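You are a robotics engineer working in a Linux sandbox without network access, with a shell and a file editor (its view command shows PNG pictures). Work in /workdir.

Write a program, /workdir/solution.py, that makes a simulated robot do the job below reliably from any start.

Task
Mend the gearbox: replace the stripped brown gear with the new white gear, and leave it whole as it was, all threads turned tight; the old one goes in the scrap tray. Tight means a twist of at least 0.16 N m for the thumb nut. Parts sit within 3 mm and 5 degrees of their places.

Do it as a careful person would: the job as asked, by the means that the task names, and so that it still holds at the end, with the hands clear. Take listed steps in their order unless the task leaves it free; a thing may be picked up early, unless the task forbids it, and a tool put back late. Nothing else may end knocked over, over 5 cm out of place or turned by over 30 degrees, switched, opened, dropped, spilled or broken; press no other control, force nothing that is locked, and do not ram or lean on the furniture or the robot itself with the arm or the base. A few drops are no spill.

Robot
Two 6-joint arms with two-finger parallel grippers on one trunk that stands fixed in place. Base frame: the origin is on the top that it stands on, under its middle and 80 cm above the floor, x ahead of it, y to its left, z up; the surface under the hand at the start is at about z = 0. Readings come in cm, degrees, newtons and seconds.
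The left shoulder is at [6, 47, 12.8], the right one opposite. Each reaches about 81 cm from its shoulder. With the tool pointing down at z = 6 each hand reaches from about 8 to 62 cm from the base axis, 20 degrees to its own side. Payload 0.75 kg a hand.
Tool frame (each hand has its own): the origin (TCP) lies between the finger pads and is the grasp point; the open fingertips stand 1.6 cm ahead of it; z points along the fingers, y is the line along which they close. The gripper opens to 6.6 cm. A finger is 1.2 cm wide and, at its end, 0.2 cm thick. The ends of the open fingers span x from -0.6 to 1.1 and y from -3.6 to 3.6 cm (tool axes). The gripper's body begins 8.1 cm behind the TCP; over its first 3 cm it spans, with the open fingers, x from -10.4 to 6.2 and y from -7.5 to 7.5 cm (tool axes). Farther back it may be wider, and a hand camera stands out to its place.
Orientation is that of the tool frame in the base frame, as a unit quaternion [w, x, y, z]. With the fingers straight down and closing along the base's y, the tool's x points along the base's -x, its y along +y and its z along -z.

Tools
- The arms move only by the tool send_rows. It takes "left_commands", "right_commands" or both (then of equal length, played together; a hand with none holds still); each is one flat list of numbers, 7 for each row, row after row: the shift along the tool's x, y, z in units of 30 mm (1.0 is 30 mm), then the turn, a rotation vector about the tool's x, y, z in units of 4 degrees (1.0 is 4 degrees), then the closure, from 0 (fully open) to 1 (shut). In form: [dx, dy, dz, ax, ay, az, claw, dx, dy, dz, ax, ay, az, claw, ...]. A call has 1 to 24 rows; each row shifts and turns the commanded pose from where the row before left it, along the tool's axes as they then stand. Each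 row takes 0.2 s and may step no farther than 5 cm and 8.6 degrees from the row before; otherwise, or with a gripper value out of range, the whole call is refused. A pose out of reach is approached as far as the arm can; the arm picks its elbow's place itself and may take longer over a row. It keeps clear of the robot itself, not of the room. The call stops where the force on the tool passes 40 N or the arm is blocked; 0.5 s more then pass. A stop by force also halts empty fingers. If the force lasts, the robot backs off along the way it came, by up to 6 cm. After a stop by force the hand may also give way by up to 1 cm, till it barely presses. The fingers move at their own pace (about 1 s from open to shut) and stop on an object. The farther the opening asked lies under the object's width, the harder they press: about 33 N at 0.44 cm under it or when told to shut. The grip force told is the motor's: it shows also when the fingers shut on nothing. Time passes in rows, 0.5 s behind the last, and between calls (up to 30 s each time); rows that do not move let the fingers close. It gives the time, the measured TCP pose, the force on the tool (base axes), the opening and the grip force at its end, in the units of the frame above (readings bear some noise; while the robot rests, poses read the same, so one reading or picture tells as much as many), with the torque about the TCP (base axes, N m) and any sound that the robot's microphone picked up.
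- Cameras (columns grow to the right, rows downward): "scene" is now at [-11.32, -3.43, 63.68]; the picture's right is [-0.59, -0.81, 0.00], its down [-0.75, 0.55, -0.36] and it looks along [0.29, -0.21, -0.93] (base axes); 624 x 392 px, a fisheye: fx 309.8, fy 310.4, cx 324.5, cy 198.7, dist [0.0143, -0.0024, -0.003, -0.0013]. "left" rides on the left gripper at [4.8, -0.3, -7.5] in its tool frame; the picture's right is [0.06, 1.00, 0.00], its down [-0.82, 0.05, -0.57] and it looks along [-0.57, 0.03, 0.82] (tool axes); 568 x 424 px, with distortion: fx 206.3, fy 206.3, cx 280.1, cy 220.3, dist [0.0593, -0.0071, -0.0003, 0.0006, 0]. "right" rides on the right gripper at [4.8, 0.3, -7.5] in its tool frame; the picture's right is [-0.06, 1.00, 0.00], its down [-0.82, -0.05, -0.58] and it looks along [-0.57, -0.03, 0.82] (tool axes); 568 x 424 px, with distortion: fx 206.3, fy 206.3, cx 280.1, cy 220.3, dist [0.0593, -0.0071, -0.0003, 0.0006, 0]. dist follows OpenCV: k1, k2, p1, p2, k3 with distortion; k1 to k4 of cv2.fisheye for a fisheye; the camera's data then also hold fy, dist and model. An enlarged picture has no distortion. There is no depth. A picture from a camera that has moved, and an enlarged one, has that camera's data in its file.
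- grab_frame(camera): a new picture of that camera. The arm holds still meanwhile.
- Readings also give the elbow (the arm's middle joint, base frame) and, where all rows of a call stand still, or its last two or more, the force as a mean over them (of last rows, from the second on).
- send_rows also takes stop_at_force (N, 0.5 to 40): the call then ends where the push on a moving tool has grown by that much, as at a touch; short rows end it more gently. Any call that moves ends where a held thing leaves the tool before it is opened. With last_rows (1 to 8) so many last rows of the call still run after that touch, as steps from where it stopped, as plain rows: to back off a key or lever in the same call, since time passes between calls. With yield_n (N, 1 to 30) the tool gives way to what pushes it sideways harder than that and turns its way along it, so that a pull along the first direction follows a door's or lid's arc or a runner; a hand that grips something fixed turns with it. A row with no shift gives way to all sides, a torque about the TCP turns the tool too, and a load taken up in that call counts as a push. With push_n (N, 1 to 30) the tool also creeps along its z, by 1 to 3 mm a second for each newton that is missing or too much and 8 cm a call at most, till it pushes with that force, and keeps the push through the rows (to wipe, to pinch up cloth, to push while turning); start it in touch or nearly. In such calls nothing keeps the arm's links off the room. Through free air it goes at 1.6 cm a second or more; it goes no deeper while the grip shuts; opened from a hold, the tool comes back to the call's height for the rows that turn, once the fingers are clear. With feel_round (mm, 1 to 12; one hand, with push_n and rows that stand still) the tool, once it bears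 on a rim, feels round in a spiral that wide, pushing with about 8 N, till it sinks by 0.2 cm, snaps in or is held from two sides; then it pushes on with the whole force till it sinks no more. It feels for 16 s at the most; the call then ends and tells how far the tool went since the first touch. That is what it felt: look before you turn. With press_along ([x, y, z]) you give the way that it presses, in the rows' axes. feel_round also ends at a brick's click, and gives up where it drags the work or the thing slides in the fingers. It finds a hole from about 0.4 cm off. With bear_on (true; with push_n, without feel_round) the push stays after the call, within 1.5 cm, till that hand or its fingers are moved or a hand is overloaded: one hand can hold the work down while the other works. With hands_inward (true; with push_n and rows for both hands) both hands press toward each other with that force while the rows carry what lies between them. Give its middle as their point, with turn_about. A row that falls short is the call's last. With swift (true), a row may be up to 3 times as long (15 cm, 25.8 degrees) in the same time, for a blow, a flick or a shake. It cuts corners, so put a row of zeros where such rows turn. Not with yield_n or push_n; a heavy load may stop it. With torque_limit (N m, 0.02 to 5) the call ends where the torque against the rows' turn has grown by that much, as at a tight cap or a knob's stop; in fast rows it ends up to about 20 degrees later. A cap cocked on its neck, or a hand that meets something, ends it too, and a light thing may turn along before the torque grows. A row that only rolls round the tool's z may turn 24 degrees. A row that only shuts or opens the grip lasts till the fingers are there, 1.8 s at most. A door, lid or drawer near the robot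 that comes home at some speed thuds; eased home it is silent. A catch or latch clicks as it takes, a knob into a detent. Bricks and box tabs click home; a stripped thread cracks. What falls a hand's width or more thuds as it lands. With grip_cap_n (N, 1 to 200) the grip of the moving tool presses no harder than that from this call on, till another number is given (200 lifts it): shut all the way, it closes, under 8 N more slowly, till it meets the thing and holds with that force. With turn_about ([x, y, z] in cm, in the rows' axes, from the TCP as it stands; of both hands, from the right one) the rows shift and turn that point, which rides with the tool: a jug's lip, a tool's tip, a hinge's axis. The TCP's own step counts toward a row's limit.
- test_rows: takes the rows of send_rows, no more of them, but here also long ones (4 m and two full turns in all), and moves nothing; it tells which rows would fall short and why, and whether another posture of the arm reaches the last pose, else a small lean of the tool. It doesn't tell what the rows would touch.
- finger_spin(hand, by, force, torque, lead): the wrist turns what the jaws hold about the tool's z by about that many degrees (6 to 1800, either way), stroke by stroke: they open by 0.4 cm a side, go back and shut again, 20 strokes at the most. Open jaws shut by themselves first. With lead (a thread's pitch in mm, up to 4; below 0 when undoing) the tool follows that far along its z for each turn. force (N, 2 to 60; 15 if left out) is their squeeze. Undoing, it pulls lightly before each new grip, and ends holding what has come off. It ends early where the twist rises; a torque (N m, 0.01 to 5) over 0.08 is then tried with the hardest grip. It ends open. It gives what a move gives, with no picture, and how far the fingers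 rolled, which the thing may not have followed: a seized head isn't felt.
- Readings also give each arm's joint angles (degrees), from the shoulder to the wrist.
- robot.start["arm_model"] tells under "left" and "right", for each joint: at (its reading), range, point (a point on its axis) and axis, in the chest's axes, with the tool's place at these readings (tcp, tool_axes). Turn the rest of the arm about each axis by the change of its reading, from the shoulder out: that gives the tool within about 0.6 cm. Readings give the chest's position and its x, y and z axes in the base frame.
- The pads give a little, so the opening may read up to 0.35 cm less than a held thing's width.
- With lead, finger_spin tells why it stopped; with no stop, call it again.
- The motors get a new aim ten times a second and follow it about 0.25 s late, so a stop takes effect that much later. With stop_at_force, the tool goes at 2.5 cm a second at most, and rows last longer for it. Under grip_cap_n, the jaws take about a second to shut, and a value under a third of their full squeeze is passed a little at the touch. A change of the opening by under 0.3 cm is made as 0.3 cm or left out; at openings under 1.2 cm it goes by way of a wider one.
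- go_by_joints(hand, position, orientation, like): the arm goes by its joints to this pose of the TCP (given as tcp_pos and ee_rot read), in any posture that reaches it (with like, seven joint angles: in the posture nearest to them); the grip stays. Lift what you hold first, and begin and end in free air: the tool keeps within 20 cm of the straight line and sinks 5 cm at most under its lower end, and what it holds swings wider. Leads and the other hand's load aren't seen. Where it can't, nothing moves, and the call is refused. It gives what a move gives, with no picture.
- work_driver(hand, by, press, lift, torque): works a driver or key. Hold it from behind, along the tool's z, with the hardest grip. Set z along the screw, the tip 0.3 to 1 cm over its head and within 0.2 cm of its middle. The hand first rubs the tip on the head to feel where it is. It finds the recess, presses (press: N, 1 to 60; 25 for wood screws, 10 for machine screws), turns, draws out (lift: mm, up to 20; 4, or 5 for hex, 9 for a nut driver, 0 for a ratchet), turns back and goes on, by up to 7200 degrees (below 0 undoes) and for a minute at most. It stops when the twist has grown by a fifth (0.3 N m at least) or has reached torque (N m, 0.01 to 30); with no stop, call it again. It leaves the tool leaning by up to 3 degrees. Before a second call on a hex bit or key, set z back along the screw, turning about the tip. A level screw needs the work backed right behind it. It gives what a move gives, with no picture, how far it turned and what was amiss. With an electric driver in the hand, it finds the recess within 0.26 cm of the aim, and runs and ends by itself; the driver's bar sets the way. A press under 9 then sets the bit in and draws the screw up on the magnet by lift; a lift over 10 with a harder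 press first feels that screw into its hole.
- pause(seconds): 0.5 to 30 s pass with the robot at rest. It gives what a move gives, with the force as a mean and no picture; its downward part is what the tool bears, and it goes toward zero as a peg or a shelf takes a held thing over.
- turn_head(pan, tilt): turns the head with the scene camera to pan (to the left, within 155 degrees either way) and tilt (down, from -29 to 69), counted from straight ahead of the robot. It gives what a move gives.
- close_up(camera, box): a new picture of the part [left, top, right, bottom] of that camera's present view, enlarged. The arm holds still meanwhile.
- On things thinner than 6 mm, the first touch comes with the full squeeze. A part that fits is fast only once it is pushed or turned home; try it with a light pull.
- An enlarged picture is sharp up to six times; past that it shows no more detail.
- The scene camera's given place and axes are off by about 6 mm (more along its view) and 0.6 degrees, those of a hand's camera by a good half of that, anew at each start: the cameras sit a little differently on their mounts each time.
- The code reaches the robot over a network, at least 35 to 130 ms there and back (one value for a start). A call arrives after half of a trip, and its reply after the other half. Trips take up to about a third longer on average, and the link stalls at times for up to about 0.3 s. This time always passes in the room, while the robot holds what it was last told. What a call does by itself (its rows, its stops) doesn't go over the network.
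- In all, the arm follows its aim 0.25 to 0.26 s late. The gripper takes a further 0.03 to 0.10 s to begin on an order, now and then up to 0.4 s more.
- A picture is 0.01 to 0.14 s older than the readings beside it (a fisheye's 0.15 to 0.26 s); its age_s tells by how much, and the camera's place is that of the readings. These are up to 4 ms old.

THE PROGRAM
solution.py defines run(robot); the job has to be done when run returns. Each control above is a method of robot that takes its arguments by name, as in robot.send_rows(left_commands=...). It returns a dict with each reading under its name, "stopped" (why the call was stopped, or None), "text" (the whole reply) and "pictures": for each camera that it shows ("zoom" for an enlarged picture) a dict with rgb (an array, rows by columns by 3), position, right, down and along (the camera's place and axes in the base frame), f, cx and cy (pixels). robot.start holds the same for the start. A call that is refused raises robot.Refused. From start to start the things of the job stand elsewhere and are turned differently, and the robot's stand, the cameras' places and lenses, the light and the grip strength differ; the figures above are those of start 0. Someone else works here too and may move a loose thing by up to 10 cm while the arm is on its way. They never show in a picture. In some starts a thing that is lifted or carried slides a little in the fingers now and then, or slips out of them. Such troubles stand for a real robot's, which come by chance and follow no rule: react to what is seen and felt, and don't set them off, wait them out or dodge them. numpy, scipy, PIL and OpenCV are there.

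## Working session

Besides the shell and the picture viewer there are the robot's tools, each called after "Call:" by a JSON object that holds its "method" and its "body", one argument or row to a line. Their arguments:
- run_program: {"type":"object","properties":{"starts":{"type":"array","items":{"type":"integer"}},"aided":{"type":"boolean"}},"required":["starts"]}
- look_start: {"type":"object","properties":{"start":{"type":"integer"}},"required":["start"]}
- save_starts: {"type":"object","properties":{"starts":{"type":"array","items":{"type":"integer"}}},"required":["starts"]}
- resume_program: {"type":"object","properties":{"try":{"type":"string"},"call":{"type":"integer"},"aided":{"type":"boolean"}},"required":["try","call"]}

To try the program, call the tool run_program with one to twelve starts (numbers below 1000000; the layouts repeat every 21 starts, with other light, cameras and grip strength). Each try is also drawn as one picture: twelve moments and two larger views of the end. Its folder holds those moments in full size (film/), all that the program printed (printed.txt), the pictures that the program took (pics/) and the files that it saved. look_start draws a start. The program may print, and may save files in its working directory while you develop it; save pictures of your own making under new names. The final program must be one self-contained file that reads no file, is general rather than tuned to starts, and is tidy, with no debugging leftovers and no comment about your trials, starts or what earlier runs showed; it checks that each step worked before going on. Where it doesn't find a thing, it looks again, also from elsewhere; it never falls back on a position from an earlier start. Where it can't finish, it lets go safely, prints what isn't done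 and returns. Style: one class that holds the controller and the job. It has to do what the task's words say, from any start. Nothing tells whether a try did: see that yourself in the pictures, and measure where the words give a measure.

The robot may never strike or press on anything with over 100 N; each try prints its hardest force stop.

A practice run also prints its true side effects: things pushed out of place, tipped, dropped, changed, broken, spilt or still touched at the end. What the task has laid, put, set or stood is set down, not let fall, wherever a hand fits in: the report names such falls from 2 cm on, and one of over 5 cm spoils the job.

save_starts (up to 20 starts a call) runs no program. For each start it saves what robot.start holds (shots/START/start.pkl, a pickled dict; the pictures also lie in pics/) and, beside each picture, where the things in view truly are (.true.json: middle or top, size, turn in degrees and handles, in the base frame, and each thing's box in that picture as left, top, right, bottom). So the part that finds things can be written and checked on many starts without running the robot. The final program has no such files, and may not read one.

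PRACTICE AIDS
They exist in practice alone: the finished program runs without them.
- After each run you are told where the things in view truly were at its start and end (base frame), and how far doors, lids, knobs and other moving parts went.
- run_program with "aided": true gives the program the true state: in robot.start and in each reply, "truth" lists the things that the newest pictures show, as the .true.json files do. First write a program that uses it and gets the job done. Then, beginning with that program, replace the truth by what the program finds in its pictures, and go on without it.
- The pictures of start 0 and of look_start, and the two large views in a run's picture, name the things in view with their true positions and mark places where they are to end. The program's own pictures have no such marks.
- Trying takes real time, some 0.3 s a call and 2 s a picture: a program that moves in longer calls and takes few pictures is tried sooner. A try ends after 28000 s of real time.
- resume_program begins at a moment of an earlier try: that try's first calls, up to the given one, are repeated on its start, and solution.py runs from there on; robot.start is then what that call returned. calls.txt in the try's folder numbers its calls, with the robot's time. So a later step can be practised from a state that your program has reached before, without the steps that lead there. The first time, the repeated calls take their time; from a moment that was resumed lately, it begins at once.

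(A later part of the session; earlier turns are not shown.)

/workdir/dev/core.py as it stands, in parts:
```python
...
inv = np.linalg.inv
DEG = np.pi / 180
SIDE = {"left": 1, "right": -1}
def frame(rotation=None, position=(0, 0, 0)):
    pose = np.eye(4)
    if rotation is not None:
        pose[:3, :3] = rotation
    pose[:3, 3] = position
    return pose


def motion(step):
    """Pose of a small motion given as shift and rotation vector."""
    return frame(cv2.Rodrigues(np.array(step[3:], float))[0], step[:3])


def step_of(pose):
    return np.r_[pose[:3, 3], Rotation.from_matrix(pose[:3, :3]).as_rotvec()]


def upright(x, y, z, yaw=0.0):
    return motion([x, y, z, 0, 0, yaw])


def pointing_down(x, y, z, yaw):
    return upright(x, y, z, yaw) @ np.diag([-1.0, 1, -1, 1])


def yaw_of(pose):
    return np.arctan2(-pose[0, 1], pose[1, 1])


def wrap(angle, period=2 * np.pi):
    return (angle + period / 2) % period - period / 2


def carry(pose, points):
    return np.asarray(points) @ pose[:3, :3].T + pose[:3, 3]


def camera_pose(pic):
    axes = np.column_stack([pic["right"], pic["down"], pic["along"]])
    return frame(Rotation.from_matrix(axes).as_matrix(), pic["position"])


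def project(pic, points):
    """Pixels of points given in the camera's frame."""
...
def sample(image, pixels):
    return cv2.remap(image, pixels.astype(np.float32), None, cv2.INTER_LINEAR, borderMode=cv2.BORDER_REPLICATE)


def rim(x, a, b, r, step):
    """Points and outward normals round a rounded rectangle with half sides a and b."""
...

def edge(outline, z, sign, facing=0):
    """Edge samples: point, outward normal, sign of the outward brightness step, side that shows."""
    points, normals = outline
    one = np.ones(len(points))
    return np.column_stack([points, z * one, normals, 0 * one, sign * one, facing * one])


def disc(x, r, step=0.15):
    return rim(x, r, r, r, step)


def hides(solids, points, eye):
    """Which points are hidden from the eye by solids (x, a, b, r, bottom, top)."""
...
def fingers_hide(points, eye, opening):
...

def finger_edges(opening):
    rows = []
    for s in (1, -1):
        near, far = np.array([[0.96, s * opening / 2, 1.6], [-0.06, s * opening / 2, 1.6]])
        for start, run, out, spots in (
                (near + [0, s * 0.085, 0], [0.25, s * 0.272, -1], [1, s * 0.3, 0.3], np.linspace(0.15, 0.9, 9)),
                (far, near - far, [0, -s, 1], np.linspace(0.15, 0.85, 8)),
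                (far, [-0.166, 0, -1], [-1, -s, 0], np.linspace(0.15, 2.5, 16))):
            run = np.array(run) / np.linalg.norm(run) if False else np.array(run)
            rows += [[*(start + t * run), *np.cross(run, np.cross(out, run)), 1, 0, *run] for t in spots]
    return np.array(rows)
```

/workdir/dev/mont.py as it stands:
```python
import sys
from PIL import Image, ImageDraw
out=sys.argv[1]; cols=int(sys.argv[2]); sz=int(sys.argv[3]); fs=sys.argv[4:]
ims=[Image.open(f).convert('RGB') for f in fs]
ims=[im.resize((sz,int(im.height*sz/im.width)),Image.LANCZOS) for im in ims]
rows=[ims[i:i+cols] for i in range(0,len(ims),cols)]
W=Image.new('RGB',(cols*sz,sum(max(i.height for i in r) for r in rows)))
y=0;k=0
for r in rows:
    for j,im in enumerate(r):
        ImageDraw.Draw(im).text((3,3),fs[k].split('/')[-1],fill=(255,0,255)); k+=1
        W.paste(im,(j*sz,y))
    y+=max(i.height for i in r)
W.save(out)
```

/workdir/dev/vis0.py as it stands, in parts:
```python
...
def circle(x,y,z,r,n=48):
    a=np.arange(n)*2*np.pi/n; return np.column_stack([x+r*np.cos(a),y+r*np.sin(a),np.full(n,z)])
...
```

```bash
cd /workdir; python3 - <<'E'
s=open('dev/core.py').read()
s=s[:s.index('def edge(outline')]+'''def edge(outline, z, sign, facing=0):
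    """Edge samples: point, tangent, sign of the outward step in brightness, and the
    side that shows (1 toward the eye, -1 away from it, 0 both)."""
    points, normals = outline
    one = np.ones(len(points))
    return np.column_stack([points, z * one, -normals[:, 1], normals[:, 0], 0 * one, sign * one, facing * one])


'''+s[s.index('def disc('):s.index('def finger_edges')]+'''def finger_edges(opening):
    rows = []
    for s in (1, -1):
        near, far = np.array([[0.96, s * opening / 2, 1.6], [-0.06, s * opening / 2, 1.6]])
        for start, run, way, spots in (
                (near + [0, s * 0.085, 0], np.array([0.25, s * 0.272, -1]), -s, np.linspace(0.15, 0.9, 9)),
                (far, near - far, -s, np.linspace(0.15, 0.85, 8)),
                (far, np.array([-0.166, 0, -1]), s, np.linspace(0.15, 2.5, 16))):
            rows += [[*(start + t * run), *(way * run), 1, 0] for t in spots]
    return np.array(rows)


def brightness(pic, blur):
    grey = pic["rgb"].astype(np.float32).mean(2) / 255 + 0.02
    return cv2.GaussianBlur(grey, (0, 0), blur)


def on_picture(pic, view, edges):
    """Pixels of the edge samples and their outward normals in the picture."""
    pixels = project(pic, carry(view, edges[:, :3]))
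    along = project(pic, carry(view, edges[:, :3] + 0.01 * edges[:, 3:6])) - pixels
    along /= np.linalg.norm(along, axis=1, keepdims=True) + 1e-12
    return pixels, along[:, ::-1] * [-1, 1]


def inside(pic, pixels, margin=7):
    size = np.array(pic["rgb"].shape[1::-1])
    return ((pixels > margin) & (pixels < size - margin)).all(-1)


def nearest_edges(grey, pixels, normals, signs, reach, least):
    """Offsets along the normals to the clearest steps in brightness, and which are clear."""
    offsets = np.arange(-reach - 1.5, reach + 1.51, 0.5)
    profile = sample(grey, pixels[:, None] + offsets[:, None] * normals[:, None])
    rise = profile[:, 2:] - profile[:, :-2]
    rise = np.where(signs[:, None] == 0, abs(rise), rise * signs[:, None])
    before, here, after = rise[:, :-2], rise[:, 1:-1], rise[:, 2:]
    offsets = offsets[2:-2]
    clear = here / np.sqrt(profile[:, 2:-2]) * ((here >= before) & (here >= after))
    best = np.arange(len(pixels)), (np.sqrt(clear.clip(0)) * np.exp(-0.5 * (offsets / reach) ** 2)).argmax(1)
    fraction = (before - after)[best] / np.minimum((before - 2 * here + after)[best], -1e-9)
    return offsets[best[1]] + 0.25 * fraction.clip(-1, 1), clear[best] > least


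def contrast(pic, grey, views, edges, gap):
    """For each view, how well the edges lie on steps in brightness of the right sign."""
    normals = on_picture(pic, views[len(views) // 2], edges)[1]
    pixels = project(pic, np.einsum("vij,nj->vni", views[:, :3, :3], edges[:, :3]) + views[:, None, :3, 3])
    rise = np.log(sample(grey, pixels + gap * normals) / sample(grey, pixels - gap * normals))
    rise = np.where(edges[:, 6] == 0, abs(rise), rise * edges[:, 6])
    return (rise.clip(-0.3, 0.6) * inside(pic, pixels)).mean(1)


def fit_edges(pic, view, edges_seen, spread, reaches, least=0.03):
    """Moves a thing's view till its edges lie on the picture's. spread is the covariance
    of the motion expected. Gives the motion, its information, and the share of edges met."""
    grey = brightness(pic, 0.8 if "dist" in pic else 1.1)
    prior = inv(spread)
    step, information, share = np.zeros(6), np.zeros((6, 6)), 0.0
    for reach in reaches:
        edges = edges_seen(view @ motion(step))
        if len(edges) < 8:
            return step, information, 0.0
        pixels, normals = on_picture(pic, view @ motion(step), edges)
        offsets, clear = nearest_edges(grey, pixels, normals, edges[:, 6], reach, least)
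        goal = (pixels * normals).sum(1) + offsets

        def misses(step):
            return (project(pic, carry(view @ motion(step), edges[:, :3])) * normals).sum(1) - goal

        slope = np.column_stack([(misses(step + d) - misses(step)) / 1e-4 for d in 1e-4 * np.eye(6)])
        for scale in np.geomspace(reach / 2, reach / 4, 5):
            miss = misses(step)
            weight = clear / (1 + (miss / scale) ** 2) ** 2 / (EDGE_NOISE * reach / reaches[-1]) ** 2
            information = slope.T @ (slope * weight[:, None])
            step = step - np.linalg.solve(information + prior, slope.T @ (weight * miss) + prior @ step)
        share = np.mean(clear & (abs(misses(step)) < 0.5 * reach))
    return step, information, share


EDGE_NOISE = 1.2
FRICTION = np.array([0.28, 0.33, 0.4, 0.15, 0.15, 0.22]) * DEG
JOINTS = [0, 1, 3, 4, 5, 6]
STUDS = (-8.82, 8.82)
AXLES = (-5.43, -1.6, 3.82)


class Core:
    SLOT = {name: slice(6 * i, 6 * i + 6) for i, name in enumerate(
        ["left", "right", "left camera", "right camera", "box", "part"])}

    def __init__(self, robot):
        self.robot = robot
        self.now = dict(robot.start)
        self.offset = {hand: np.zeros(6) for hand in SIDE}
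        self.lag = {hand: np.zeros(6) for hand in SIDE}
        self.claw = {hand: 0.0 for hand in SIDE}
        self.pose = {"box": np.eye(4), "part": np.eye(4)}
        self.holder = None
        self.spread = np.eye(36) * 1e-8
        for hand in SIDE:
            self.pose[hand + " camera"] = inv(self.read_pose(hand)) @ camera_pose(robot.start["pictures"][hand])
            self.doubt(hand, np.array([1.5, 1.2, 1.2, 2.2, 2.2, 3]) * DEG)
            self.doubt(hand + " camera", [0.3] * 3 + [0.25 * DEG] * 3)
        self.given_mount = {hand: self.pose[hand + " camera"].copy() for hand in SIDE}

    def call(self, name, **arguments):
        reply = getattr(self.robot, name)(**arguments)
        self.now.update(reply)
        return reply

    def read_pose(self, hand):
        return frame(Rotation.from_quat(np.roll(self.now[hand + "_ee_rot"], -1)).as_matrix(), self.now[hand + "_tcp_pos"])

    def forward(self, hand, joints):
        """The tool's pose at these joint angles, and its Jacobian."""
        model = self.robot.start["arm_model"][hand]
        pose = frame(position=self.robot.start["chest position"])
        axes, pivots = [], []
        for j, angle in zip(JOINTS, joints):
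            axis, point = np.array(model["axis"][j]), np.array(model["point"][j])
            axes.append(pose[:3, :3] @ axis)
            pivots.append(carry(pose, point))
            turn = cv2.Rodrigues(axis / np.linalg.norm(axis) * (angle - model["at"][j] * DEG))[0]
            pose = pose @ frame(turn, point - turn @ point)
        left, _, right = np.linalg.svd(np.transpose(model["tool_axes"]))
        pose = pose @ frame(left @ right, model["tcp"])
        return pose, np.vstack([np.cross(axes, pose[:3, 3] - pivots).T, np.transpose(axes)])

    def inverse(self, hand, pose, joints):
        """Joint angles near the given ones that bring the tool to the pose."""
        for _ in range(30):
            reached, jacobian = self.forward(hand, joints)
            miss = (reached[:3, :3] @ step_of(inv(reached) @ pose).reshape(2, 3).T).T.ravel()
            step = np.linalg.solve(jacobian, miss)
            joints = joints + step / max(1, 2 * abs(step).max())
            if abs(step).max() < 1e-5:
                break
        return joints

    def joints(self, hand):
        """True joint angles, as far as the calibration knows."""
        read = np.array(self.now[hand + "_joint angles"])[JOINTS] * DEG
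        return self.inverse(hand, self.read_pose(hand), read) + self.offset[hand]

    def tool(self, hand):
        return self.forward(hand, self.joints(hand))[0]

    def follow(self, hand, path, **options):
        """Takes the arm through these true joint angles, leading each joint by its friction."""
        start = self.joints(hand)
        last, lag = start, self.lag[hand]
        aim = self.forward(hand, start - self.offset[hand] + lag)[0]
        rows = []
        for joints in path:
            reach = np.hypot(*(self.forward(hand, joints)[0][:2, 3] - [6, 47 * SIDE[hand]]))
            band = FRICTION * [1, max(1, reach / 18 - 0.8), 1, 1, 1, 1]
            lag = band * np.clip((joints - last) / (0.05 * DEG), -1, 1)
            pose = self.forward(hand, joints - self.offset[hand] + lag)[0]
            rows.append([*(step_of(inv(aim) @ pose) / np.repeat([3, 4 * DEG], 3)), self.claw[hand]])
            aim, last = pose, joints
        for i in range(0, len(rows), 24):
            reply = self.send(hand, rows[i:i + 24], **options)
            if reply["stopped"]:
                return reply
        end = self.joints(hand)
        sliding = (end - start) * np.sign(lag) > 0.1 * DEG
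        self.lag[hand] = np.where(sliding, lag, np.clip(lag + last - end, -band, band))
        return reply

    def send(self, hand, rows, **options):
        before = self.joints(hand)
        reply = self.call("send_rows", **{hand + "_commands": np.ravel(rows).tolist()}, **options)
        self.drift(hand, before)
        return reply

    def drift(self, hand, before):
        moved = min(abs(self.joints(hand) - before)[:5].max(), 30 * DEG)
        self.spread[self.SLOT[hand], self.SLOT[hand]] += np.eye(6) * ((0.03 * DEG) ** 2 + 0.002 * DEG * moved)

    def line(self, hand, goal, pace=3.0):
        """Joint angles along a straight line to the goal, the wrist kept within its range."""
        joints = self.joints(hand)
        start = self.forward(hand, joints)[0]
        turn = wrap(yaw_of(goal) - yaw_of(start))
        ends = [np.arctan2(*(pose[1::-1, 3] - [47 * SIDE[hand], 6])) for pose in (start, goal)]
        roll = joints[5] - self.offset[hand][5] + SIDE[hand] * (turn - wrap(ends[1] - ends[0]))
        turn += SIDE[hand] * (wrap(roll) - roll)
        lean = step_of(inv(upright(0, 0, 0, turn) @ start) @ goal)[3:]
        shift = goal[:3, 3] - start[:3, 3]
        n = int(max(np.linalg.norm(shift) / pace, (abs(turn) + np.linalg.norm(lean)) / (2.2 * min(pace, 3) * DEG))) + 1
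        path = []
        for t in np.arange(1, n + 1) / n:
            pose = upright(0, 0, 0, t * turn) @ start @ motion([0, 0, 0, *(t * lean)])
            pose[:3, 3] = start[:3, 3] + t * shift
            joints = self.inverse(hand, pose, joints)
            path.append(joints)
        return path

    def move(self, hand, goal, pace=3.0, **options):
        return self.follow(hand, self.line(hand, goal, pace), **options)

    def settle(self, hand, goal, within=0.04, tries=8):
        for _ in range(tries):
            joints = self.joints(hand)
            pose, jacobian = self.forward(hand, joints)
            miss = goal[:3, 3] - pose[:3, 3]
            askew = np.linalg.norm(step_of(inv(pose) @ goal)[3:])
            level = abs(miss[2]) < 0.12 and askew < 0.7 * DEG
            self.note("   settle", miss.round(2), round(askew / DEG, 2))
            if level and np.hypot(*miss[:2]) < within:
                return True
            if level and np.hypot(*miss[:2]) < 0.13:
                joints[3:] += np.linalg.solve(jacobian[[0, 1, 5], 3:], [*miss[:2], wrap(yaw_of(goal) - yaw_of(pose))])
                self.follow(hand, [joints])
            else:
                self.move(hand, goal, 1.0)
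        return False

    def note(self, *words):
        pass

    def grip(self, hand, opening, **options):
        self.claw[hand] = float(np.clip(1 - opening / 6.6, 0, 1))
        self.send(hand, [[0] * 6 + [self.claw[hand]]], **options)
        return self.now[hand + "_grip_width"]

    def doubt(self, name, sigma):
        slot = self.SLOT[name]
        self.spread[slot, :] = self.spread[:, slot] = 0
        self.spread[slot, slot] = np.diag(np.square(sigma))

    def view(self, hand, name):
        """Pose of a thing (or of the fingers) in a hand's camera, and how the unknowns move it."""
        tool, jacobian = self.forward(hand, self.joints(hand))
        camera = tool @ self.pose[hand + " camera"]
        held = name == "fingers" or (name == "part" and self.holder == hand)
        thing = tool if name == "fingers" else tool @ self.pose[name] if held else self.pose[name]

        def seen_from_thing(pose):
            turn, place = (inv(thing) @ pose)[:3, :3], (inv(thing) @ pose)[:3, 3]
            return np.block([[turn, np.cross(place, turn.T).T], [0 * turn, turn]])

        slope = np.zeros((6, 36))
        slope[:, self.SLOT[hand + " camera"]] = -seen_from_thing(camera)
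        if not held:
            slope[:, self.SLOT[hand]] = -seen_from_thing(frame(position=tool[:3, 3])) @ jacobian
        if name != "fingers":
            slope[:, self.SLOT[name]] = np.eye(6)
        return inv(camera) @ thing, slope

    def learn(self, slope, step, information):
        expected = slope @ self.spread @ slope.T + 1e-10 * np.eye(6)
        gain = self.spread @ slope.T @ inv(expected)
        self.spread -= gain @ (expected - inv(inv(expected) + information)) @ gain.T
        self.spread = (self.spread + self.spread.T) / 2
        change = gain @ step
        for name, slot in self.SLOT.items():
            if name in SIDE:
                self.offset[name] += change[slot]
            else:
                self.pose[name] = self.pose[name] @ motion(change[slot])

    def picture(self, hand, box=None):
        if box is None:
            return self.call("grab_frame", camera=hand)["pictures"][hand]
        return self.call("close_up", camera=hand, box=[int(v) for v in box])["pictures"]["zoom"]

    def measure(self, hand, pic, name, edges, solids=(), least=0.03, enough=0.5):
        """Fits a thing's edges in a hand's picture and learns from the fit."""
        view, slope = self.view(hand, name)
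        mount = self.pose[hand + " camera"]
        opening = self.now[hand + "_grip_width"]
        expected = slope @ self.spread @ slope.T + 1e-10 * np.eye(6)

        def edges_seen(view):
            eye = inv(view)[:3, 3]
            ray = eye - edges[:, :3]
            facing = (ray[:, 0] * edges[:, 4] - ray[:, 1] * edges[:, 3]) / abs(ray[:, 2])
            points = carry(view, edges[:, :3])
            shown = (edges[:, 7] * facing >= 0) & (points[:, 2] > 2) & inside(pic, project(pic, points))
            if name != "fingers":
                shown &= ~hides(solids, edges[:, :3], eye) & ~fingers_hide(carry(mount, points), mount[:3, 3], opening)
            return edges[shown]

        scale = pic["f"] / np.linalg.norm(view[:3, 3])
        shift = np.zeros(6)
        loose = np.sqrt(max(expected[0, 0], expected[1, 1])) * 3
        seen = edges_seen(view)
        if len(seen) < 8:
            return False
        if loose * scale > 8:
            grid = np.arange(-loose, loose, max(3 / scale, loose / 12))
            turns = np.array([-2, -1, 0, 1, 2]) * np.sqrt(expected[5, 5]) if name == "box" else [0]
            steps = np.array([[x, y, 0, 0, 0, turn] for turn in turns for x in grid for y in grid])
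            gap = max(3, 0.8 * (grid[1] - grid[0]) * scale)
            scores = contrast(pic, brightness(pic, gap / 2), np.array([view @ motion(s) for s in steps]), seen, gap)
            shift = steps[scores.argmax()]
        fine = 2.0 if "dist" in pic else 3.0
        reaches = np.geomspace(np.clip(loose * scale, 2 * fine, 14), fine, 5)
        step, information, share = fit_edges(pic, view, shift, edges_seen, expected, reaches, least)
        surprise = float(np.sqrt(step @ np.linalg.solve(expected, step)))
        self.note("measure", name, len(seen), "share %.2f surprise %.1f" % (share, surprise), (step / np.repeat([1, DEG], 3)).round(2))
        self.shown(pic, view @ motion(step), edges_seen(view @ motion(step)), name)
        if share < enough:
            return False
        self.learn(slope, step, information)
        return True

    def shown(self, *things):
        pass
'''
s=s.replace('def fit_edges(pic, view, edges_seen,','def fit_edges(pic, view, step, edges_seen,').replace('step, information, share = np.zeros(6), np.zeros((6, 6)), 0.0','information, share = np.zeros((6, 6)), 0.0')
open('dev/core.py','w').write(s)
E
cat > dev/dbg.py <<'E'

import pickle, os
np.set_printoptions(precision=2, suppress=True, linewidth=200)
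class Debug:
    log=[]; nshow=0; verbose=True
    def call(self,name,**k):
        r=super().call(name,**k)
        self.ncall=getattr(self,'ncall',0)+1
        self.log.append((name,k,{a:b for a,b in r.items()}))
        extra=[l for l in r['text'].split('\n') if not l.startswith(('t:','left','right','chest','head','taken')) and 'times; it has' not in l]
        if r['stopped'] or extra: print('  >>',self.ncall,name,'STOP' if r['stopped'] else '',r['stopped'] or '',' | '.join(extra))
        return r
    def note(self,*w):
        if self.verbose or not w[0].startswith('   '): print('[%d]'%getattr(self,'ncall',0),*w)
    def shown(self,pic,view,edges,name):
        im=np.ascontiguousarray(pic['rgb'][...,::-1]); im=cv2.resize(im,None,fx=2,fy=2,interpolation=cv2.INTER_CUBIC)
        for u in (project(pic,carry(view,edges[:,:3]))+.5)*2-.5: cv2.circle(im,(int(u[0]*16),int(u[1]*16)),14,(255,0,255),-1,cv2.LINE_AA,4)
        cv2.imwrite('fit_%03d_%s.jpg'%(self.ncall,name),im)
    def truth(self,name): return [t for t in self.now['truth'] if t['name']==name]
    def dump(self): pickle.dump(self.log,open('log.pkl','wb'))
    def state(self,h,tag=''):
        t=inv(self.pose['box'])@self.tool(h)
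        print(tag,'t',self.now['t'],'tcp in box',t[:3,3],'z',t[:3,2]/DEG,'yaw %.1f'%(yaw_of(t)/DEG),'q6',self.now[h+'_joint angles'][6],'w',self.now[h+'_grip_width'],self.now[h+'_grip_force'],'F',self.now[h+'_force'],self.now[h+'_wrist_torque'])
    def tr(self,*names):
        for t in self.now['truth']:
            if any(n in t['name'] for n in names) and 'centre' in t: print('      truth',t['name'],t['centre'],t.get('yaw'),t.get('tilt'))
E
cat > dev/e5.py <<'E'

BASE=np.vstack([edge(rim(0,10.5,4,.82,.3),1.96,1,-1),edge(rim(0,10.5,4,.82,.3),0,1,1)])
bar=edge(rim(0,7,1.1,0,.3),5.7,-1,-1); bar=bar[abs(bar[:,4])<.5]
BAR=np.vstack([bar]+[edge(disc(x,.325,.1),5.7,1,-1) for x in AXLES])
GEARS=[(-5.43,1.6,1.6,1.6,2.3,3.3),(-1.6,2.6,2.6,2.6,2.3,3.3),(3.82,3.2,3.2,3.2,2.3,3.3)]+[(x,.8,.8,.8,2,4.9) for x in STUDS]
BARS=[(0,10,1.1,0,4.9,5.7)]
NUTS=[(x,1.2,1.2,1.2,5.7,7.1) for x in STUDS]
class X(Debug,Core):
    def box_look(self,h,bar=True,nuts=(0,1)):
        e=[BASE]+([BAR] if bar else [])+[edge(disc(STUDS[i],1.16,.2),7.09,1,-1) for i in nuts]
        return self.measure(h,self.picture(h),'box',np.vstack(e),GEARS+(BARS if bar else [])+[NUTS[i] for i in nuts])
    def at(self,x,y,z,yaw): return self.pose['box']@pointing_down(x,y,z,yaw*DEG)
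def run(robot):
    s=X(robot); h='right'
    try:
        g=s.truth('gearbox base')[0]
        s.pose['box']=upright(*g['centre'][:2],0,g['yaw']*DEG); s.doubt('box',[.5,.5,.01,1e-4,1e-4,DEG])
        s.move('left',pointing_down(25,35,25,0))
        p=s.tool(h)[:3,3]; s.move(h,pointing_down(p[0]-2,p[1],32,0)); s.move(h,pointing_down(22,-25,28,0)); s.move(h,pointing_down(18,-27,12,0))
        s.measure(h,s.picture(h,[170,130,400,260]),'fingers',finger_edges(s.now[h+'_grip_width']))
        print(step_of(inv(s.given_mount[h])@s.pose[h+' camera']))
        s.move(h,s.at(2,0,16,180)); s.box_look(h); s.move(h,s.at(2,0,16,180)); s.box_look(h)
        print(s.offset[h]/DEG)
        s.move(h,s.at(STUDS[1],0,11,180)); s.box_look(h); s.grip(h,3.6)
        s.settle(h,s.at(STUDS[1],0,9.2,180)); s.box_look(h); s.picture(h,[200,90,360,210])
        s.settle(h,s.at(STUDS[1],0,7.55,180)); s.box_look(h); s.state(h); s.picture(h,[200,110,360,230])
        for i in range(4):
            r=s.call('finger_spin',hand=h,by=-720,force=25,lead=-0.8); s.state(h); s.picture(h); s.tr('thumb','base')
            if 'off' in r['text']: break
    finally: s.dump()
E
cat dev/core.py dev/dbg.py dev/e5.py > solution.py
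cat > dev/last.sh <<'E'
ls -d /workdir/runs/* | tail -1
E
chmod +x dev/last.sh
```

```text
(no output)
```

Call:
{"method": "run_program", "body": {
  "starts": [0],
  "aided": true
}}

```text
start 0: the program ran to its end; ended at 339 s after 28 calls; force stops 0; side effects: none; picture: runs/007_start0/film.png
truly, at the start (base frame, cm): gearbox base middle [19.4, -9.4, 3.4], turned -101.0 degrees; brass pinion middle [20.5, -4.1, 3.5], turned -101.0 degrees; white gear middle [15.1, 19.3, 1.2], turned 13.0 degrees; black output wheel middle [18.7, -13.1, 3.5], turned -101.0 degrees; bearing bar middle [19.4, -9.4, 5.3], turned -101.0 degrees; thumb nut middle [21.2, -0.8, 6.4], turned -101.0 degrees; thumb nut middle [17.7, -18.0, 6.4], turned -101.0 degrees; stripped brown gear middle [19.7, -7.8, 3.5], turned -94.0 degrees; scrap tray top [0.0, -21.0, 0.4], turned -90.0 degrees; spray bottle trigger middle [38.7, -49.1, 22.5], turned to -0.0 degrees (shut 0.0, open 20.0); spray bottle middle [40.0, -52.5, 13.5], turned -70.0 degrees; usb stick middle [34.5, 9.5, 0.4], turned -87.0 degrees; usb stick middle [40.0, 10.0, 0.4], turned -96.0 degrees; bench scale tare button middle [33.9, -15.5, 1.9], slid to -0.0 (shut 0.0, open 0.2); bench scale middle [42.5, -10.0, 0.9], turned -90.0 degrees; steel parts dish middle [39.0, -29.0, 2.1], turned -90.0 degrees
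truly, at the end (base frame, cm): gearbox base middle [19.4, -9.4, 3.4], turned -101.0 degrees; brass pinion middle [20.5, -4.1, 3.5], turned -101.0 degrees; white gear middle [15.1, 19.3, 1.2], turned 13.0 degrees; black output wheel middle [18.7, -13.1, 3.5], turned -101.0 degrees; bearing bar middle [19.4, -9.4, 5.3], turned -101.0 degrees; thumb nut middle [21.2, -0.8, 6.4], turned -101.0 degrees; thumb nut middle [17.7, -18.0, 6.9], turned 141.0 degrees; stripped brown gear middle [19.7, -7.8, 3.5], turned -94.0 degrees; scrap tray top [0.0, -21.0, 0.4], turned -90.0 degrees; bench scale tare button middle [33.9, -15.5, 1.9], slid to -0.0 (shut 0.0, open 0.2); scrap tray middle [0.0, -21.0, 1.3], turned -90.0 degrees; dowel pin middle [36.4, 33.9, 2.9], turned -90.0 degrees; steel parts dish middle [39.0, -29.0, 2.1], turned -90.0 degrees; dowel pin middle [36.4, 39.1, 2.9], turned -90.0 degrees; bench scale middle [42.5, -10.0, 0.9], turned -90.0 degrees; dowel pin middle [41.6, 33.9, 2.9], turned -90.0 degrees
truly, parts that move: spray bottle trigger turns from 0 (shut) to 20 (open) degrees: -0 at the start, -0 to -0 on the way, -0 at the end; bench scale tare button slides from 0 (shut) to 2 (open) mm: -0 at the start, -0 to -0 on the way, -0 at the end
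[5] measure fingers 66 share 0.39 surprise 1.0 [-0.22 -0.09 -0.16  0.04 -0.03 -0.02]
[-0. -0.  0. -0.  0.  0.]
[7] measure box 359 share 0.99 surprise 1.6 [ 1.23  0.86  0.38  0.44 -2.04  1.92]
[9] measure box 365 share 0.98 surprise 1.1 [ 0.01 -0.08 -0.01 -0.08 -0.09  0.05]
[ 0.5   0.23  0.37  0.75 -2.6   2.08]
[11] measure box 388 share 0.94 surprise 1.1 [0.05 0.   0.1  0.05 0.15 0.05]
[12]    settle [-0.31 -0.11 -1.94] 0.63
[13]    settle [ 0.23 -0.28 -0.3 ] 0.21
[14]    settle [0.02 0.   0.02] 0.16
[15] measure box 274 share 0.93 surprise 0.4 [ 0.01  0.01 -0.   -0.01 -0.03 -0.06]
[16]    settle [ 0.03 -0.01 -1.64] 0.15
[17]    settle [-0.08  0.01 -0.02] 0.15
[18]    settle [ 0.02 -0.01  0.05] 0.29
[19] measure box 266 share 0.91 surprise 0.5 [ 0.02  0.   -0.03 -0.03 -0.04 -0.05]
 t 19.1 tcp in box [ 8.8  -0.02  7.52] z [  0.02  -0.23 -57.3 ] yaw 179.9 q6 -14.0 w 3.59 0.1 F [0.3, -0.2, 0.7] [0.02, -0.05, -0.03]
  >> 21 finger_spin   fingers rolled: -681.0 | strokes: 7
 t 104.0 tcp in box [ 8.86 -0.01  7.85] z [  0.    -0.48 -57.29] yaw -42.0 q6 -152.4 w 6.59 0.1 F [-0.7, 1.2, 0.3] [-0.07, -0.02, -0.04]
      truth gearbox base [19.4, -9.4, 3.4] -101.0 0
      truth thumb nut [21.2, -0.8, 6.4] -101.0 0
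      truth thumb nut [17.7, -18.0, 6.5] -143.0 0
  >> 23 finger_spin   fingers rolled: -245.0 | strokes: 4
 t 185.0 tcp in box [8.72 0.08 7.02] z [  0.23   0.03 -57.3 ] yaw -42.3 q6 -151.4 w 6.59 0.0 F [-0.6, 0.5, 0.5] [-0.06, 0.0, -0.03]
      truth gearbox base [19.4, -9.4, 3.4] -101.0 0
      truth thumb nut [21.2, -0.8, 6.4] -101.0 0
      truth thumb nut [17.7, -18.0, 6.6] 72.0 0
  >> 25 finger_spin   fingers rolled: -450.0 | strokes: 3
 t 257.4 tcp in box [8.58 0.17 7.07] z [  0.21  -0.19 -57.3 ] yaw -33.0 q6 -161.1 w 6.59 0.0 F [-0.1, 1.7, -0.5] [-0.07, 0.0, -0.03]
      truth gearbox base [19.4, -9.4, 3.4] -101.0 0
      truth thumb nut [21.2, -0.8, 6.4] -101.0 0
      truth thumb nut [17.7, -18.0, 6.7] 159.0 0
  >> 27 finger_spin   fingers rolled: -710.0 | strokes: 5
 t 339.1 tcp in box [ 9.08 -0.22  7.29] z [  0.37   0.62 -57.29] yaw -46.6 q6 -146.1 w 6.59 0.1 F [0.1, -1.5, -0.3] [0.06, 0.03, -0.02]
      truth gearbox base [19.4, -9.4, 3.4] -101.0 0
      truth thumb nut [21.2, -0.8, 6.4] -101.0 0
      truth thumb nut [17.7, -18.0, 6.9] 141.0 0
```

```bash
cd $(/workdir/dev/last.sh); ls . pics | tr '\n' ' '; python3 /workdir/dev/mont.py /workdir/pics/a.png 3 480 fit_005* fit_011* fit_019* pics/*zoom.png | head -3; python3 /workdir/dev/mont.py /workdir/pics/a.png 3 480 fit_005* fit_011* fit_019* $(ls pics/*zoom.png | tail -2) $(ls pics/*right.png | tail -1)
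```

```text
.: calls.txt film film.png fit_005_fingers.jpg fit_007_box.jpg fit_009_box.jpg fit_011_box.jpg fit_015_box.jpg fit_019_box.jpg log.pkl pics printed.txt solution.py  pics: 000_left.json 000_left.png 000_right.json 000_right.png 000_scene.json 000_scene.png 006_zoom.json 006_zoom.png 009_right.json 009_right.png 011_right.json 011_right.png 013_right.json 013_right.png 018_right.json 018_right.png 019_zoom.json 019_zoom.png 022_right.json 022_right.png 023_zoom.json 023_zoom.png 026_right.json 026_right.png 029_right.json 029_right.png 032_right.json 032_right.png 035_right.json 035_right.png 
```

View /workdir/pics/a.png

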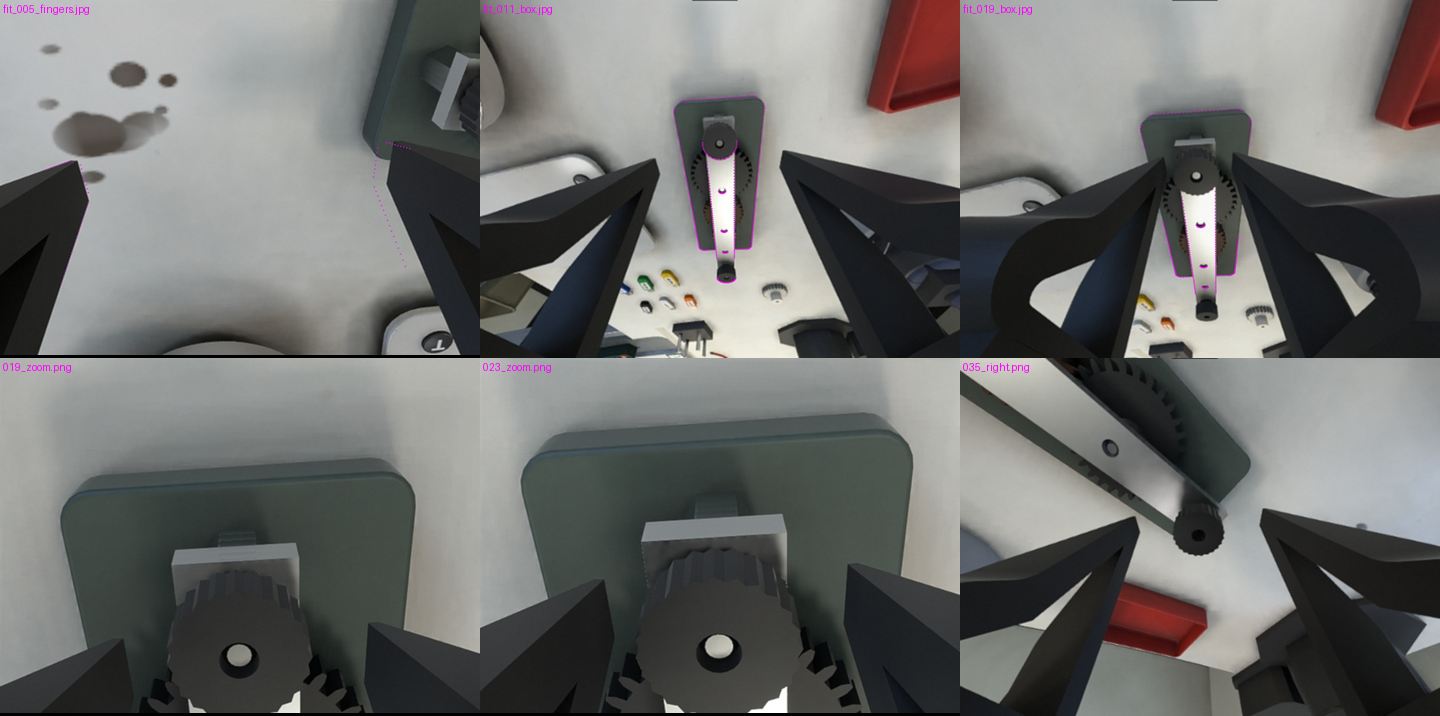

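```bash
cd /workdir; python3 - <<'E'
s=open('dev/e5.py').read()
head=s[:s.index('def run(')]
head+='''    def roll(self,h,angle,rate=24,**o):
        n=int(np.ceil(abs(angle)/rate))
        return self.send(h,[[0,0,0,0,0,angle/n/4,self.claw[h]]]*n,**o)
    def q6(self,h): return self.now[h+'_joint angles'][6]
    def keep(self):
        pickle.dump({k:getattr(self,k) for k in('offset','lag','claw','pose','spread','holder','given_mount')}|{'start':{k:self.robot.start[k] for k in('arm_model','chest position')}},open('state_%d.pkl'%self.ncall,'wb'))
'''
open('dev/x.py','w').write(head)
open('dev/e6.py','w').write('''
def run(robot):
    s=X(robot); h='right'
    print(os.getcwd(), os.path.exists('/workdir/dev/core.py'))
    try:
        g=s.truth('gearbox base')[0]
        s.pose['box']=upright(*g['centre'][:2],0,g['yaw']*DEG); s.doubt('box',[.5,.5,.01,1e-4,1e-4,DEG])
        s.move('left',pointing_down(25,35,25,0))
        p=s.tool(h)[:3,3]; s.move(h,pointing_down(p[0]-2,p[1],32,0)); s.move(h,pointing_down(22,-25,28,0)); s.move(h,pointing_down(16,-28,12,0))
        s.measure(h,s.picture(h),'fingers',finger_edges(s.now[h+'_grip_width']))
        s.measure(h,s.picture(h,[170,130,400,260]),'fingers',finger_edges(s.now[h+'_grip_width']))
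        print(step_of(inv(s.given_mount[h])@s.pose[h+' camera']))
        s.move(h,s.at(2,0,16,180)); s.box_look(h)
        s.move(h,s.at(STUDS[1],0,11,180)); s.box_look(h); s.grip(h,3.6)
        s.verbose=False
        s.settle(h,s.at(STUDS[1],0,9.2,180)); s.box_look(h)
        z=7.55
        s.settle(h,s.at(STUDS[1],0,z,180)); s.state(h)
        for i in range(17):
            s.roll(h,165-s.q6(h))
            y=yaw_of(inv(s.pose['box'])@s.tool(h))/DEG
            s.settle(h,s.at(STUDS[1],0,z,y),within=.07); s.state(h,'open')
            if i%4==0: s.picture(h,[200,110,360,230])
            s.grip(h,0); s.state(h,'shut')
            if i==0:
                for k in range(8): s.roll(h,-2); print('   ',s.q6(h),s.now[h+'_wrist_torque'])
            s.roll(h,-165-s.q6(h)); s.state(h,'turned'); z+=.08
            if i>=9:
                z0=s.tool(h)[2,3]; s.move(h,upright(0,0,.6)@s.tool(h),.3); s.state(h,'pulled'); s.picture(h,[200,110,360,230]); s.tr('thumb')
                if s.tool(h)[2,3]-z0>.45: s.keep(); break
                s.move(h,upright(0,0,z0-s.tool(h)[2,3]-.1)@s.tool(h),.3)
            s.grip(h,3.6)
        s.move(h,upright(0,0,2)@s.tool(h),.5); s.state(h,'up');s.picture(h,[200,110,360,230]); s.picture(h); s.tr('thumb','base'); s.keep()
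    finally: s.dump()
''')
E
cat dev/core.py dev/dbg.py dev/x.py dev/e6.py > solution.py
```

```text
(no output)
```

Call:
{"method": "run_program", "body": {
  "starts": [0],
  "aided": true
}}

```text
start 0: the program ran to its end; ended at 157 s after 123 calls; force stops 0; side effects: gb nut1 is still touched; picture: runs/008_start0/film.png
truly, at the start (base frame, cm): gearbox base middle [19.4, -9.4, 3.4], turned -101.0 degrees; brass pinion middle [20.5, -4.1, 3.5], turned -101.0 degrees; white gear middle [15.1, 19.3, 1.2], turned 13.0 degrees; black output wheel middle [18.7, -13.1, 3.5], turned -101.0 degrees; bearing bar middle [19.4, -9.4, 5.3], turned -101.0 degrees; thumb nut middle [21.2, -0.8, 6.4], turned -101.0 degrees; thumb nut middle [17.7, -18.0, 6.4], turned -101.0 degrees; stripped brown gear middle [19.7, -7.8, 3.5], turned -94.0 degrees; scrap tray top [0.0, -21.0, 0.4], turned -90.0 degrees; spray bottle trigger middle [38.7, -49.1, 22.5], turned to -0.0 degrees (shut 0.0, open 20.0); spray bottle middle [40.0, -52.5, 13.5], turned -70.0 degrees; usb stick middle [34.5, 9.5, 0.4], turned -87.0 degrees; usb stick middle [40.0, 10.0, 0.4], turned -96.0 degrees; bench scale tare button middle [33.9, -15.5, 1.9], slid to -0.0 (shut 0.0, open 0.2); bench scale middle [42.5, -10.0, 0.9], turned -90.0 degrees; steel parts dish middle [39.0, -29.0, 2.1], turned -90.0 degrees
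truly, at the end (base frame, cm): gearbox base middle [19.4, -9.5, 3.4], turned -101.0 degrees; brass pinion middle [20.5, -4.1, 3.5], turned -101.0 degrees; white gear middle [15.1, 19.3, 1.2], turned 13.0 degrees; black output wheel middle [18.6, -13.2, 3.5], turned -101.0 degrees; bearing bar middle [19.4, -9.5, 5.3], turned -101.0 degrees; thumb nut middle [21.1, -0.9, 6.4], turned -101.0 degrees; thumb nut middle [17.4, -18.3, 9.6], turned -56.0 degrees; stripped brown gear middle [19.7, -7.9, 3.5], turned -94.0 degrees; scrap tray top [0.0, -21.0, 0.4], turned -90.0 degrees; bench scale tare button middle [33.9, -15.5, 1.9], slid to -0.0 (shut 0.0, open 0.2); scrap tray middle [0.0, -21.0, 1.3], turned -90.0 degrees; dowel pin middle [36.4, 33.9, 2.9], turned -90.0 degrees; dowel pin middle [36.4, 39.1, 2.9], turned -90.0 degrees; steel parts dish middle [39.0, -29.0, 2.1], turned -90.0 degrees; dowel pin middle [41.6, 33.9, 2.9], turned -90.0 degrees; pin stand middle [39.0, 36.5, 0.9], turned -90.0 degrees
truly, parts that move: spray bottle trigger turns from 0 (shut) to 20 (open) degrees: -0 at the start, -0 to -0 on the way, -0 at the end; bench scale tare button slides from 0 (shut) to 2 (open) mm: -0 at the start, -0 to -0 on the way, -0 at the end
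.2 F [-1.5, -0.2, -1.7] [0.01, -0.06, -0.03]
shut t 103.3 tcp in box [8.76 0.06 7.98] z [ -0.06  -0.13 -57.3 ] yaw 1.0 q6 164.6 w 2.22 33.2 F [-0.4, 0.4, 0.0] [0.03, 0.12, 0.02]
turned t 106.9 tcp in box [8.77 0.06 8.07] z [ -0.02  -0.22 -57.3 ] yaw -29.9 q6 -164.5 w 2.22 33.3 F [0.0, -2.1, -0.1] [-0.08, 0.16, -0.09]
open t 114.6 tcp in box [ 8.84 -0.05  7.93] z [  0.03   0.35 -57.29] yaw 1.1 q6 165.3 w 3.63 0.1 F [-0.4, -0.9, -0.2] [0.07, -0.07, 0.06]
shut t 115.5 tcp in box [8.86 0.07 7.95] z [  0.13   0.29 -57.29] yaw 0.8 q6 165.3 w 2.22 33.3 F [1.0, 1.1, -0.1] [-0.01, -0.18, -0.01]
turned t 118.9 tcp in box [ 8.83 -0.02  8.01] z [  0.1   -0.01 -57.3 ] yaw -30.3 q6 -163.7 w 2.22 32.8 F [1.3, -0.6, 4.9] [0.02, 0.05, -0.1]
open t 124.9 tcp in box [8.83 0.   8.12] z [ -0.13  -0.2  -57.3 ] yaw 2.4 q6 163.2 w 3.63 0.1 F [0.2, 2.2, -1.5] [-0.01, -0.03, -0.04]
shut t 125.8 tcp in box [8.79 0.05 8.31] z [ -0.64  -0.1  -57.29] yaw 2.4 q6 163.1 w 2.22 33.2 F [0.3, 2.0, -0.6] [-0.02, -0.01, -0.04]
turned t 129.3 tcp in box [8.77 0.06 8.35] z [ -0.57  -0.06 -57.29] yaw -29.7 q6 -164.8 w 2.22 33.0 F [0.5, 1.2, -1.1] [-0.05, 0.03, -0.03]
open t 139.3 tcp in box [8.79 0.   8.21] z [ -0.06  -0.12 -57.3 ] yaw 1.6 q6 164.2 w 3.63 0.0 F [-1.1, -1.2, 0.1] [-0.09, -0.02, -0.02]
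shut t 140.4 tcp in box [8.68 0.03 8.21] z [ -0.48  -0.1  -57.29] yaw 1.3 q6 164.2 w 2.22 32.6 F [-1.1, -1.0, -0.3] [-0.03, -0.04, 0.06]
turned t 143.9 tcp in box [8.68 0.14 8.26] z [ -0.36  -0.33 -57.29] yaw -30.7 q6 -164.1 w 2.22 33.3 F [-0.2, -0.3, 0.1] [-0.02, 0.07, -0.06]
open t 149.8 tcp in box [8.86 0.01 8.21] z [  0.12   0.29 -57.29] yaw 1.2 q6 165.1 w 3.63 0.0 F [0.1, -1.9, -1.4] [-0.03, 0.04, 0.03]
shut t 151.0 tcp in box [8.82 0.03 8.24] z [ -0.06   0.42 -57.29] yaw 1.2 q6 165.2 w 2.22 33.0 F [1.4, -0.7, 0.5] [0.01, 0.0, 0.02]
turned t 154.4 tcp in box [ 8.81 -0.01  8.37] z [  0.09   0.56 -57.29] yaw -29.4 q6 -164.1 w 2.22 32.9 F [1.5, 0.1, 0.0] [-0.06, 0.03, -0.05]
pulled t 155.4 tcp in box [ 9.03 -0.15  8.86] z [  0.25  -0.01 -57.3 ] yaw -28.6 q6 -165.2 w 2.22 32.8 F [-0.8, 0.3, -2.2] [0.03, -0.08, -0.04]
      truth thumb nut [21.1, -0.9, 6.4] -101.0 0
      truth thumb nut [17.4, -18.3, 7.6] -56.0 1
up t 157.1 tcp in box [ 9.06 -0.18 10.8 ] z [  0.41  -0.05 -57.29] yaw -28.6 q6 -165.2 w 2.22 33.0 F [-0.2, -0.6, -2.5] [0.02, -0.05, -0.01]
      truth gearbox base [19.4, -9.5, 3.4] -101.0 0
      truth thumb nut [21.1, -0.9, 6.4] -101.0 0
      truth thumb nut [17.4, -18.3, 9.6] -56.0 1
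```

```bash
cd $(/workdir/dev/last.sh); head -32 printed.txt | sed 's/tcp in box//'
```

```text
/workdir/runs/008_start0 True
[5] measure fingers 66 share 0.68 surprise 1.3 [-0.13 -0.05 -0.37  0.05 -0.02 -0.04]
[6] measure fingers 66 share 0.64 surprise 1.2 [-0.01  0.01  0.01  0.12  0.05 -0.01]
[ 0.01 -0.32  0.22 -0.    0.    0.  ]
[8] measure box 366 share 0.99 surprise 1.4 [ 1.35  0.74  0.03  0.18 -2.07  2.  ]
[10] measure box 390 share 0.93 surprise 0.8 [-0.   -0.03  0.06 -0.04  0.22  0.02]
[20] measure box 273 share 0.93 surprise 0.3 [ 0.03 -0.01 -0.03 -0.03 -0.04 -0.05]
 t 25.1  [8.82 0.02 7.49] z [ -0.15  -0.07 -57.3 ] yaw 179.9 q6 -14.2 w 3.59 0.0 F [0.3, 1.0, -1.5] [-0.03, 0.06, 0.01]
open t 29.8  [8.84 0.06 7.49] z [  0.35   0.42 -57.29] yaw 2.4 q6 163.9 w 3.59 0.0 F [-0.6, -0.2, -2.2] [0.02, 0.0, -0.01]
shut t 31.1  [8.91 0.06 7.49] z [  0.51   0.44 -57.29] yaw 2.4 q6 163.9 w 2.26 33.0 F [-1.0, -0.1, -1.6] [-0.02, -0.15, 0.0]
    162.4 [-0.07, 0.11, -0.11]
    160.2 [-0.04, 0.03, -0.05]
    158.3 [-0.07, 0.07, -0.09]
    156.4 [-0.01, 0.09, -0.09]
    154.5 [-0.08, 0.2, -0.07]
    152.5 [-0.09, 0.09, -0.09]
    150.4 [-0.08, 0.17, -0.09]
    148.5 [-0.12, 0.19, -0.06]
turned t 41.1  [ 8.94 -0.04  7.62] z [  0.67   0.02 -57.29] yaw -29.0 q6 -165.0 w 2.26 32.8 F [-2.4, -2.1, 0.8] [0.14, 0.21, -0.11]
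open t 49.5  [ 8.78 -0.    7.64] z [ -0.18   0.1  -57.3 ] yaw 1.5 q6 164.4 w 3.59 0.0 F [1.3, 1.0, -0.3] [-0.05, -0.01, 0.08]
shut t 50.7  [8.75 0.07 7.64] z [ -0.25   0.01 -57.3 ] yaw 1.0 q6 164.7 w 2.26 33.1 F [1.8, 1.1, 2.1] [-0.2, -0.07, 0.04]
turned t 54.1  [8.75 0.06 7.7 ] z [ -0.34  -0.17 -57.29] yaw -30.0 q6 -164.4 w 2.26 32.9 F [1.4, -1.1, -0.8] [0.03, 0.13, -0.07]
open t 65.0  [8.83 0.03 7.71] z [ -0.08   0.58 -57.29] yaw 1.4 q6 165.2 w 3.59 0.1 F [0.6, -1.1, 0.2] [0.0, -0.02, 0.03]
shut t 66.2  [8.83 0.09 7.71] z [ -0.15   0.5  -57.29] yaw 1.1 q6 165.2 w 2.26 32.6 F [-0.1, -1.9, -0.3] [0.01, -0.18, 0.02]
turned t 69.6  [8.82 0.03 7.79] z [  0.     0.5  -57.29] yaw -29.4 q6 -164.2 w 2.26 32.9 F [0.5, -2.1, 4.7] [0.16, 0.18, -0.1]
open t 80.3  [ 8.82 -0.01  7.82] z [ -0.02   0.14 -57.3 ] yaw 2.6 q6 163.4 w 3.59 0.1 F [0.0, -0.4, 0.5] [-0.05, 0.06, 0.08]
shut t 81.4  [8.69 0.07 7.8 ] z [ -0.43   0.16 -57.29] yaw 2.6 q6 163.4 w 2.26 32.5 F [0.1, 0.9, 2.2] [-0.1, 0.03, 0.05]
turned t 84.8  [8.67 0.11 7.84] z [ -0.45   0.17 -57.29] yaw -30.0 q6 -164.1 w 2.22 33.3 F [-0.1, 1.3, 3.6] [-0.01, 0.1, -0.02]
open t 90.8  [8.77 0.04 7.91] z [ -0.09   0.05 -57.3 ] yaw 2.4 q6 163.5 w 3.63 0.0 F [-1.8, -2.7, -1.0] [-0.04, 0.04, -0.07]
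shut t 92.0  [8.72 0.06 7.95] z [ -0.11   0.2  -57.3 ] yaw 2.5 q6 163.5 w 2.22 32.9 F [0.5, -2.3, 0.7] [0.04, -0.04, -0.05]
turned t 95.4  [8.72 0.07 8.  ] z [ -0.04   0.18 -57.3 ] yaw -29.8 q6 -164.1 w 2.22 32.7 F [-1.9, -5.9, 4.4] [0.02, 0.11, -0.08]
open t 102.4  [ 8.81 -0.06  7.98] z [  0.12  -0.27 -57.3 ] yaw 1.1 q6 164.6 w 3.63 0.2 F [-1.5, -0.2, -1.7] [0.01, -0.06, -0.03]
```

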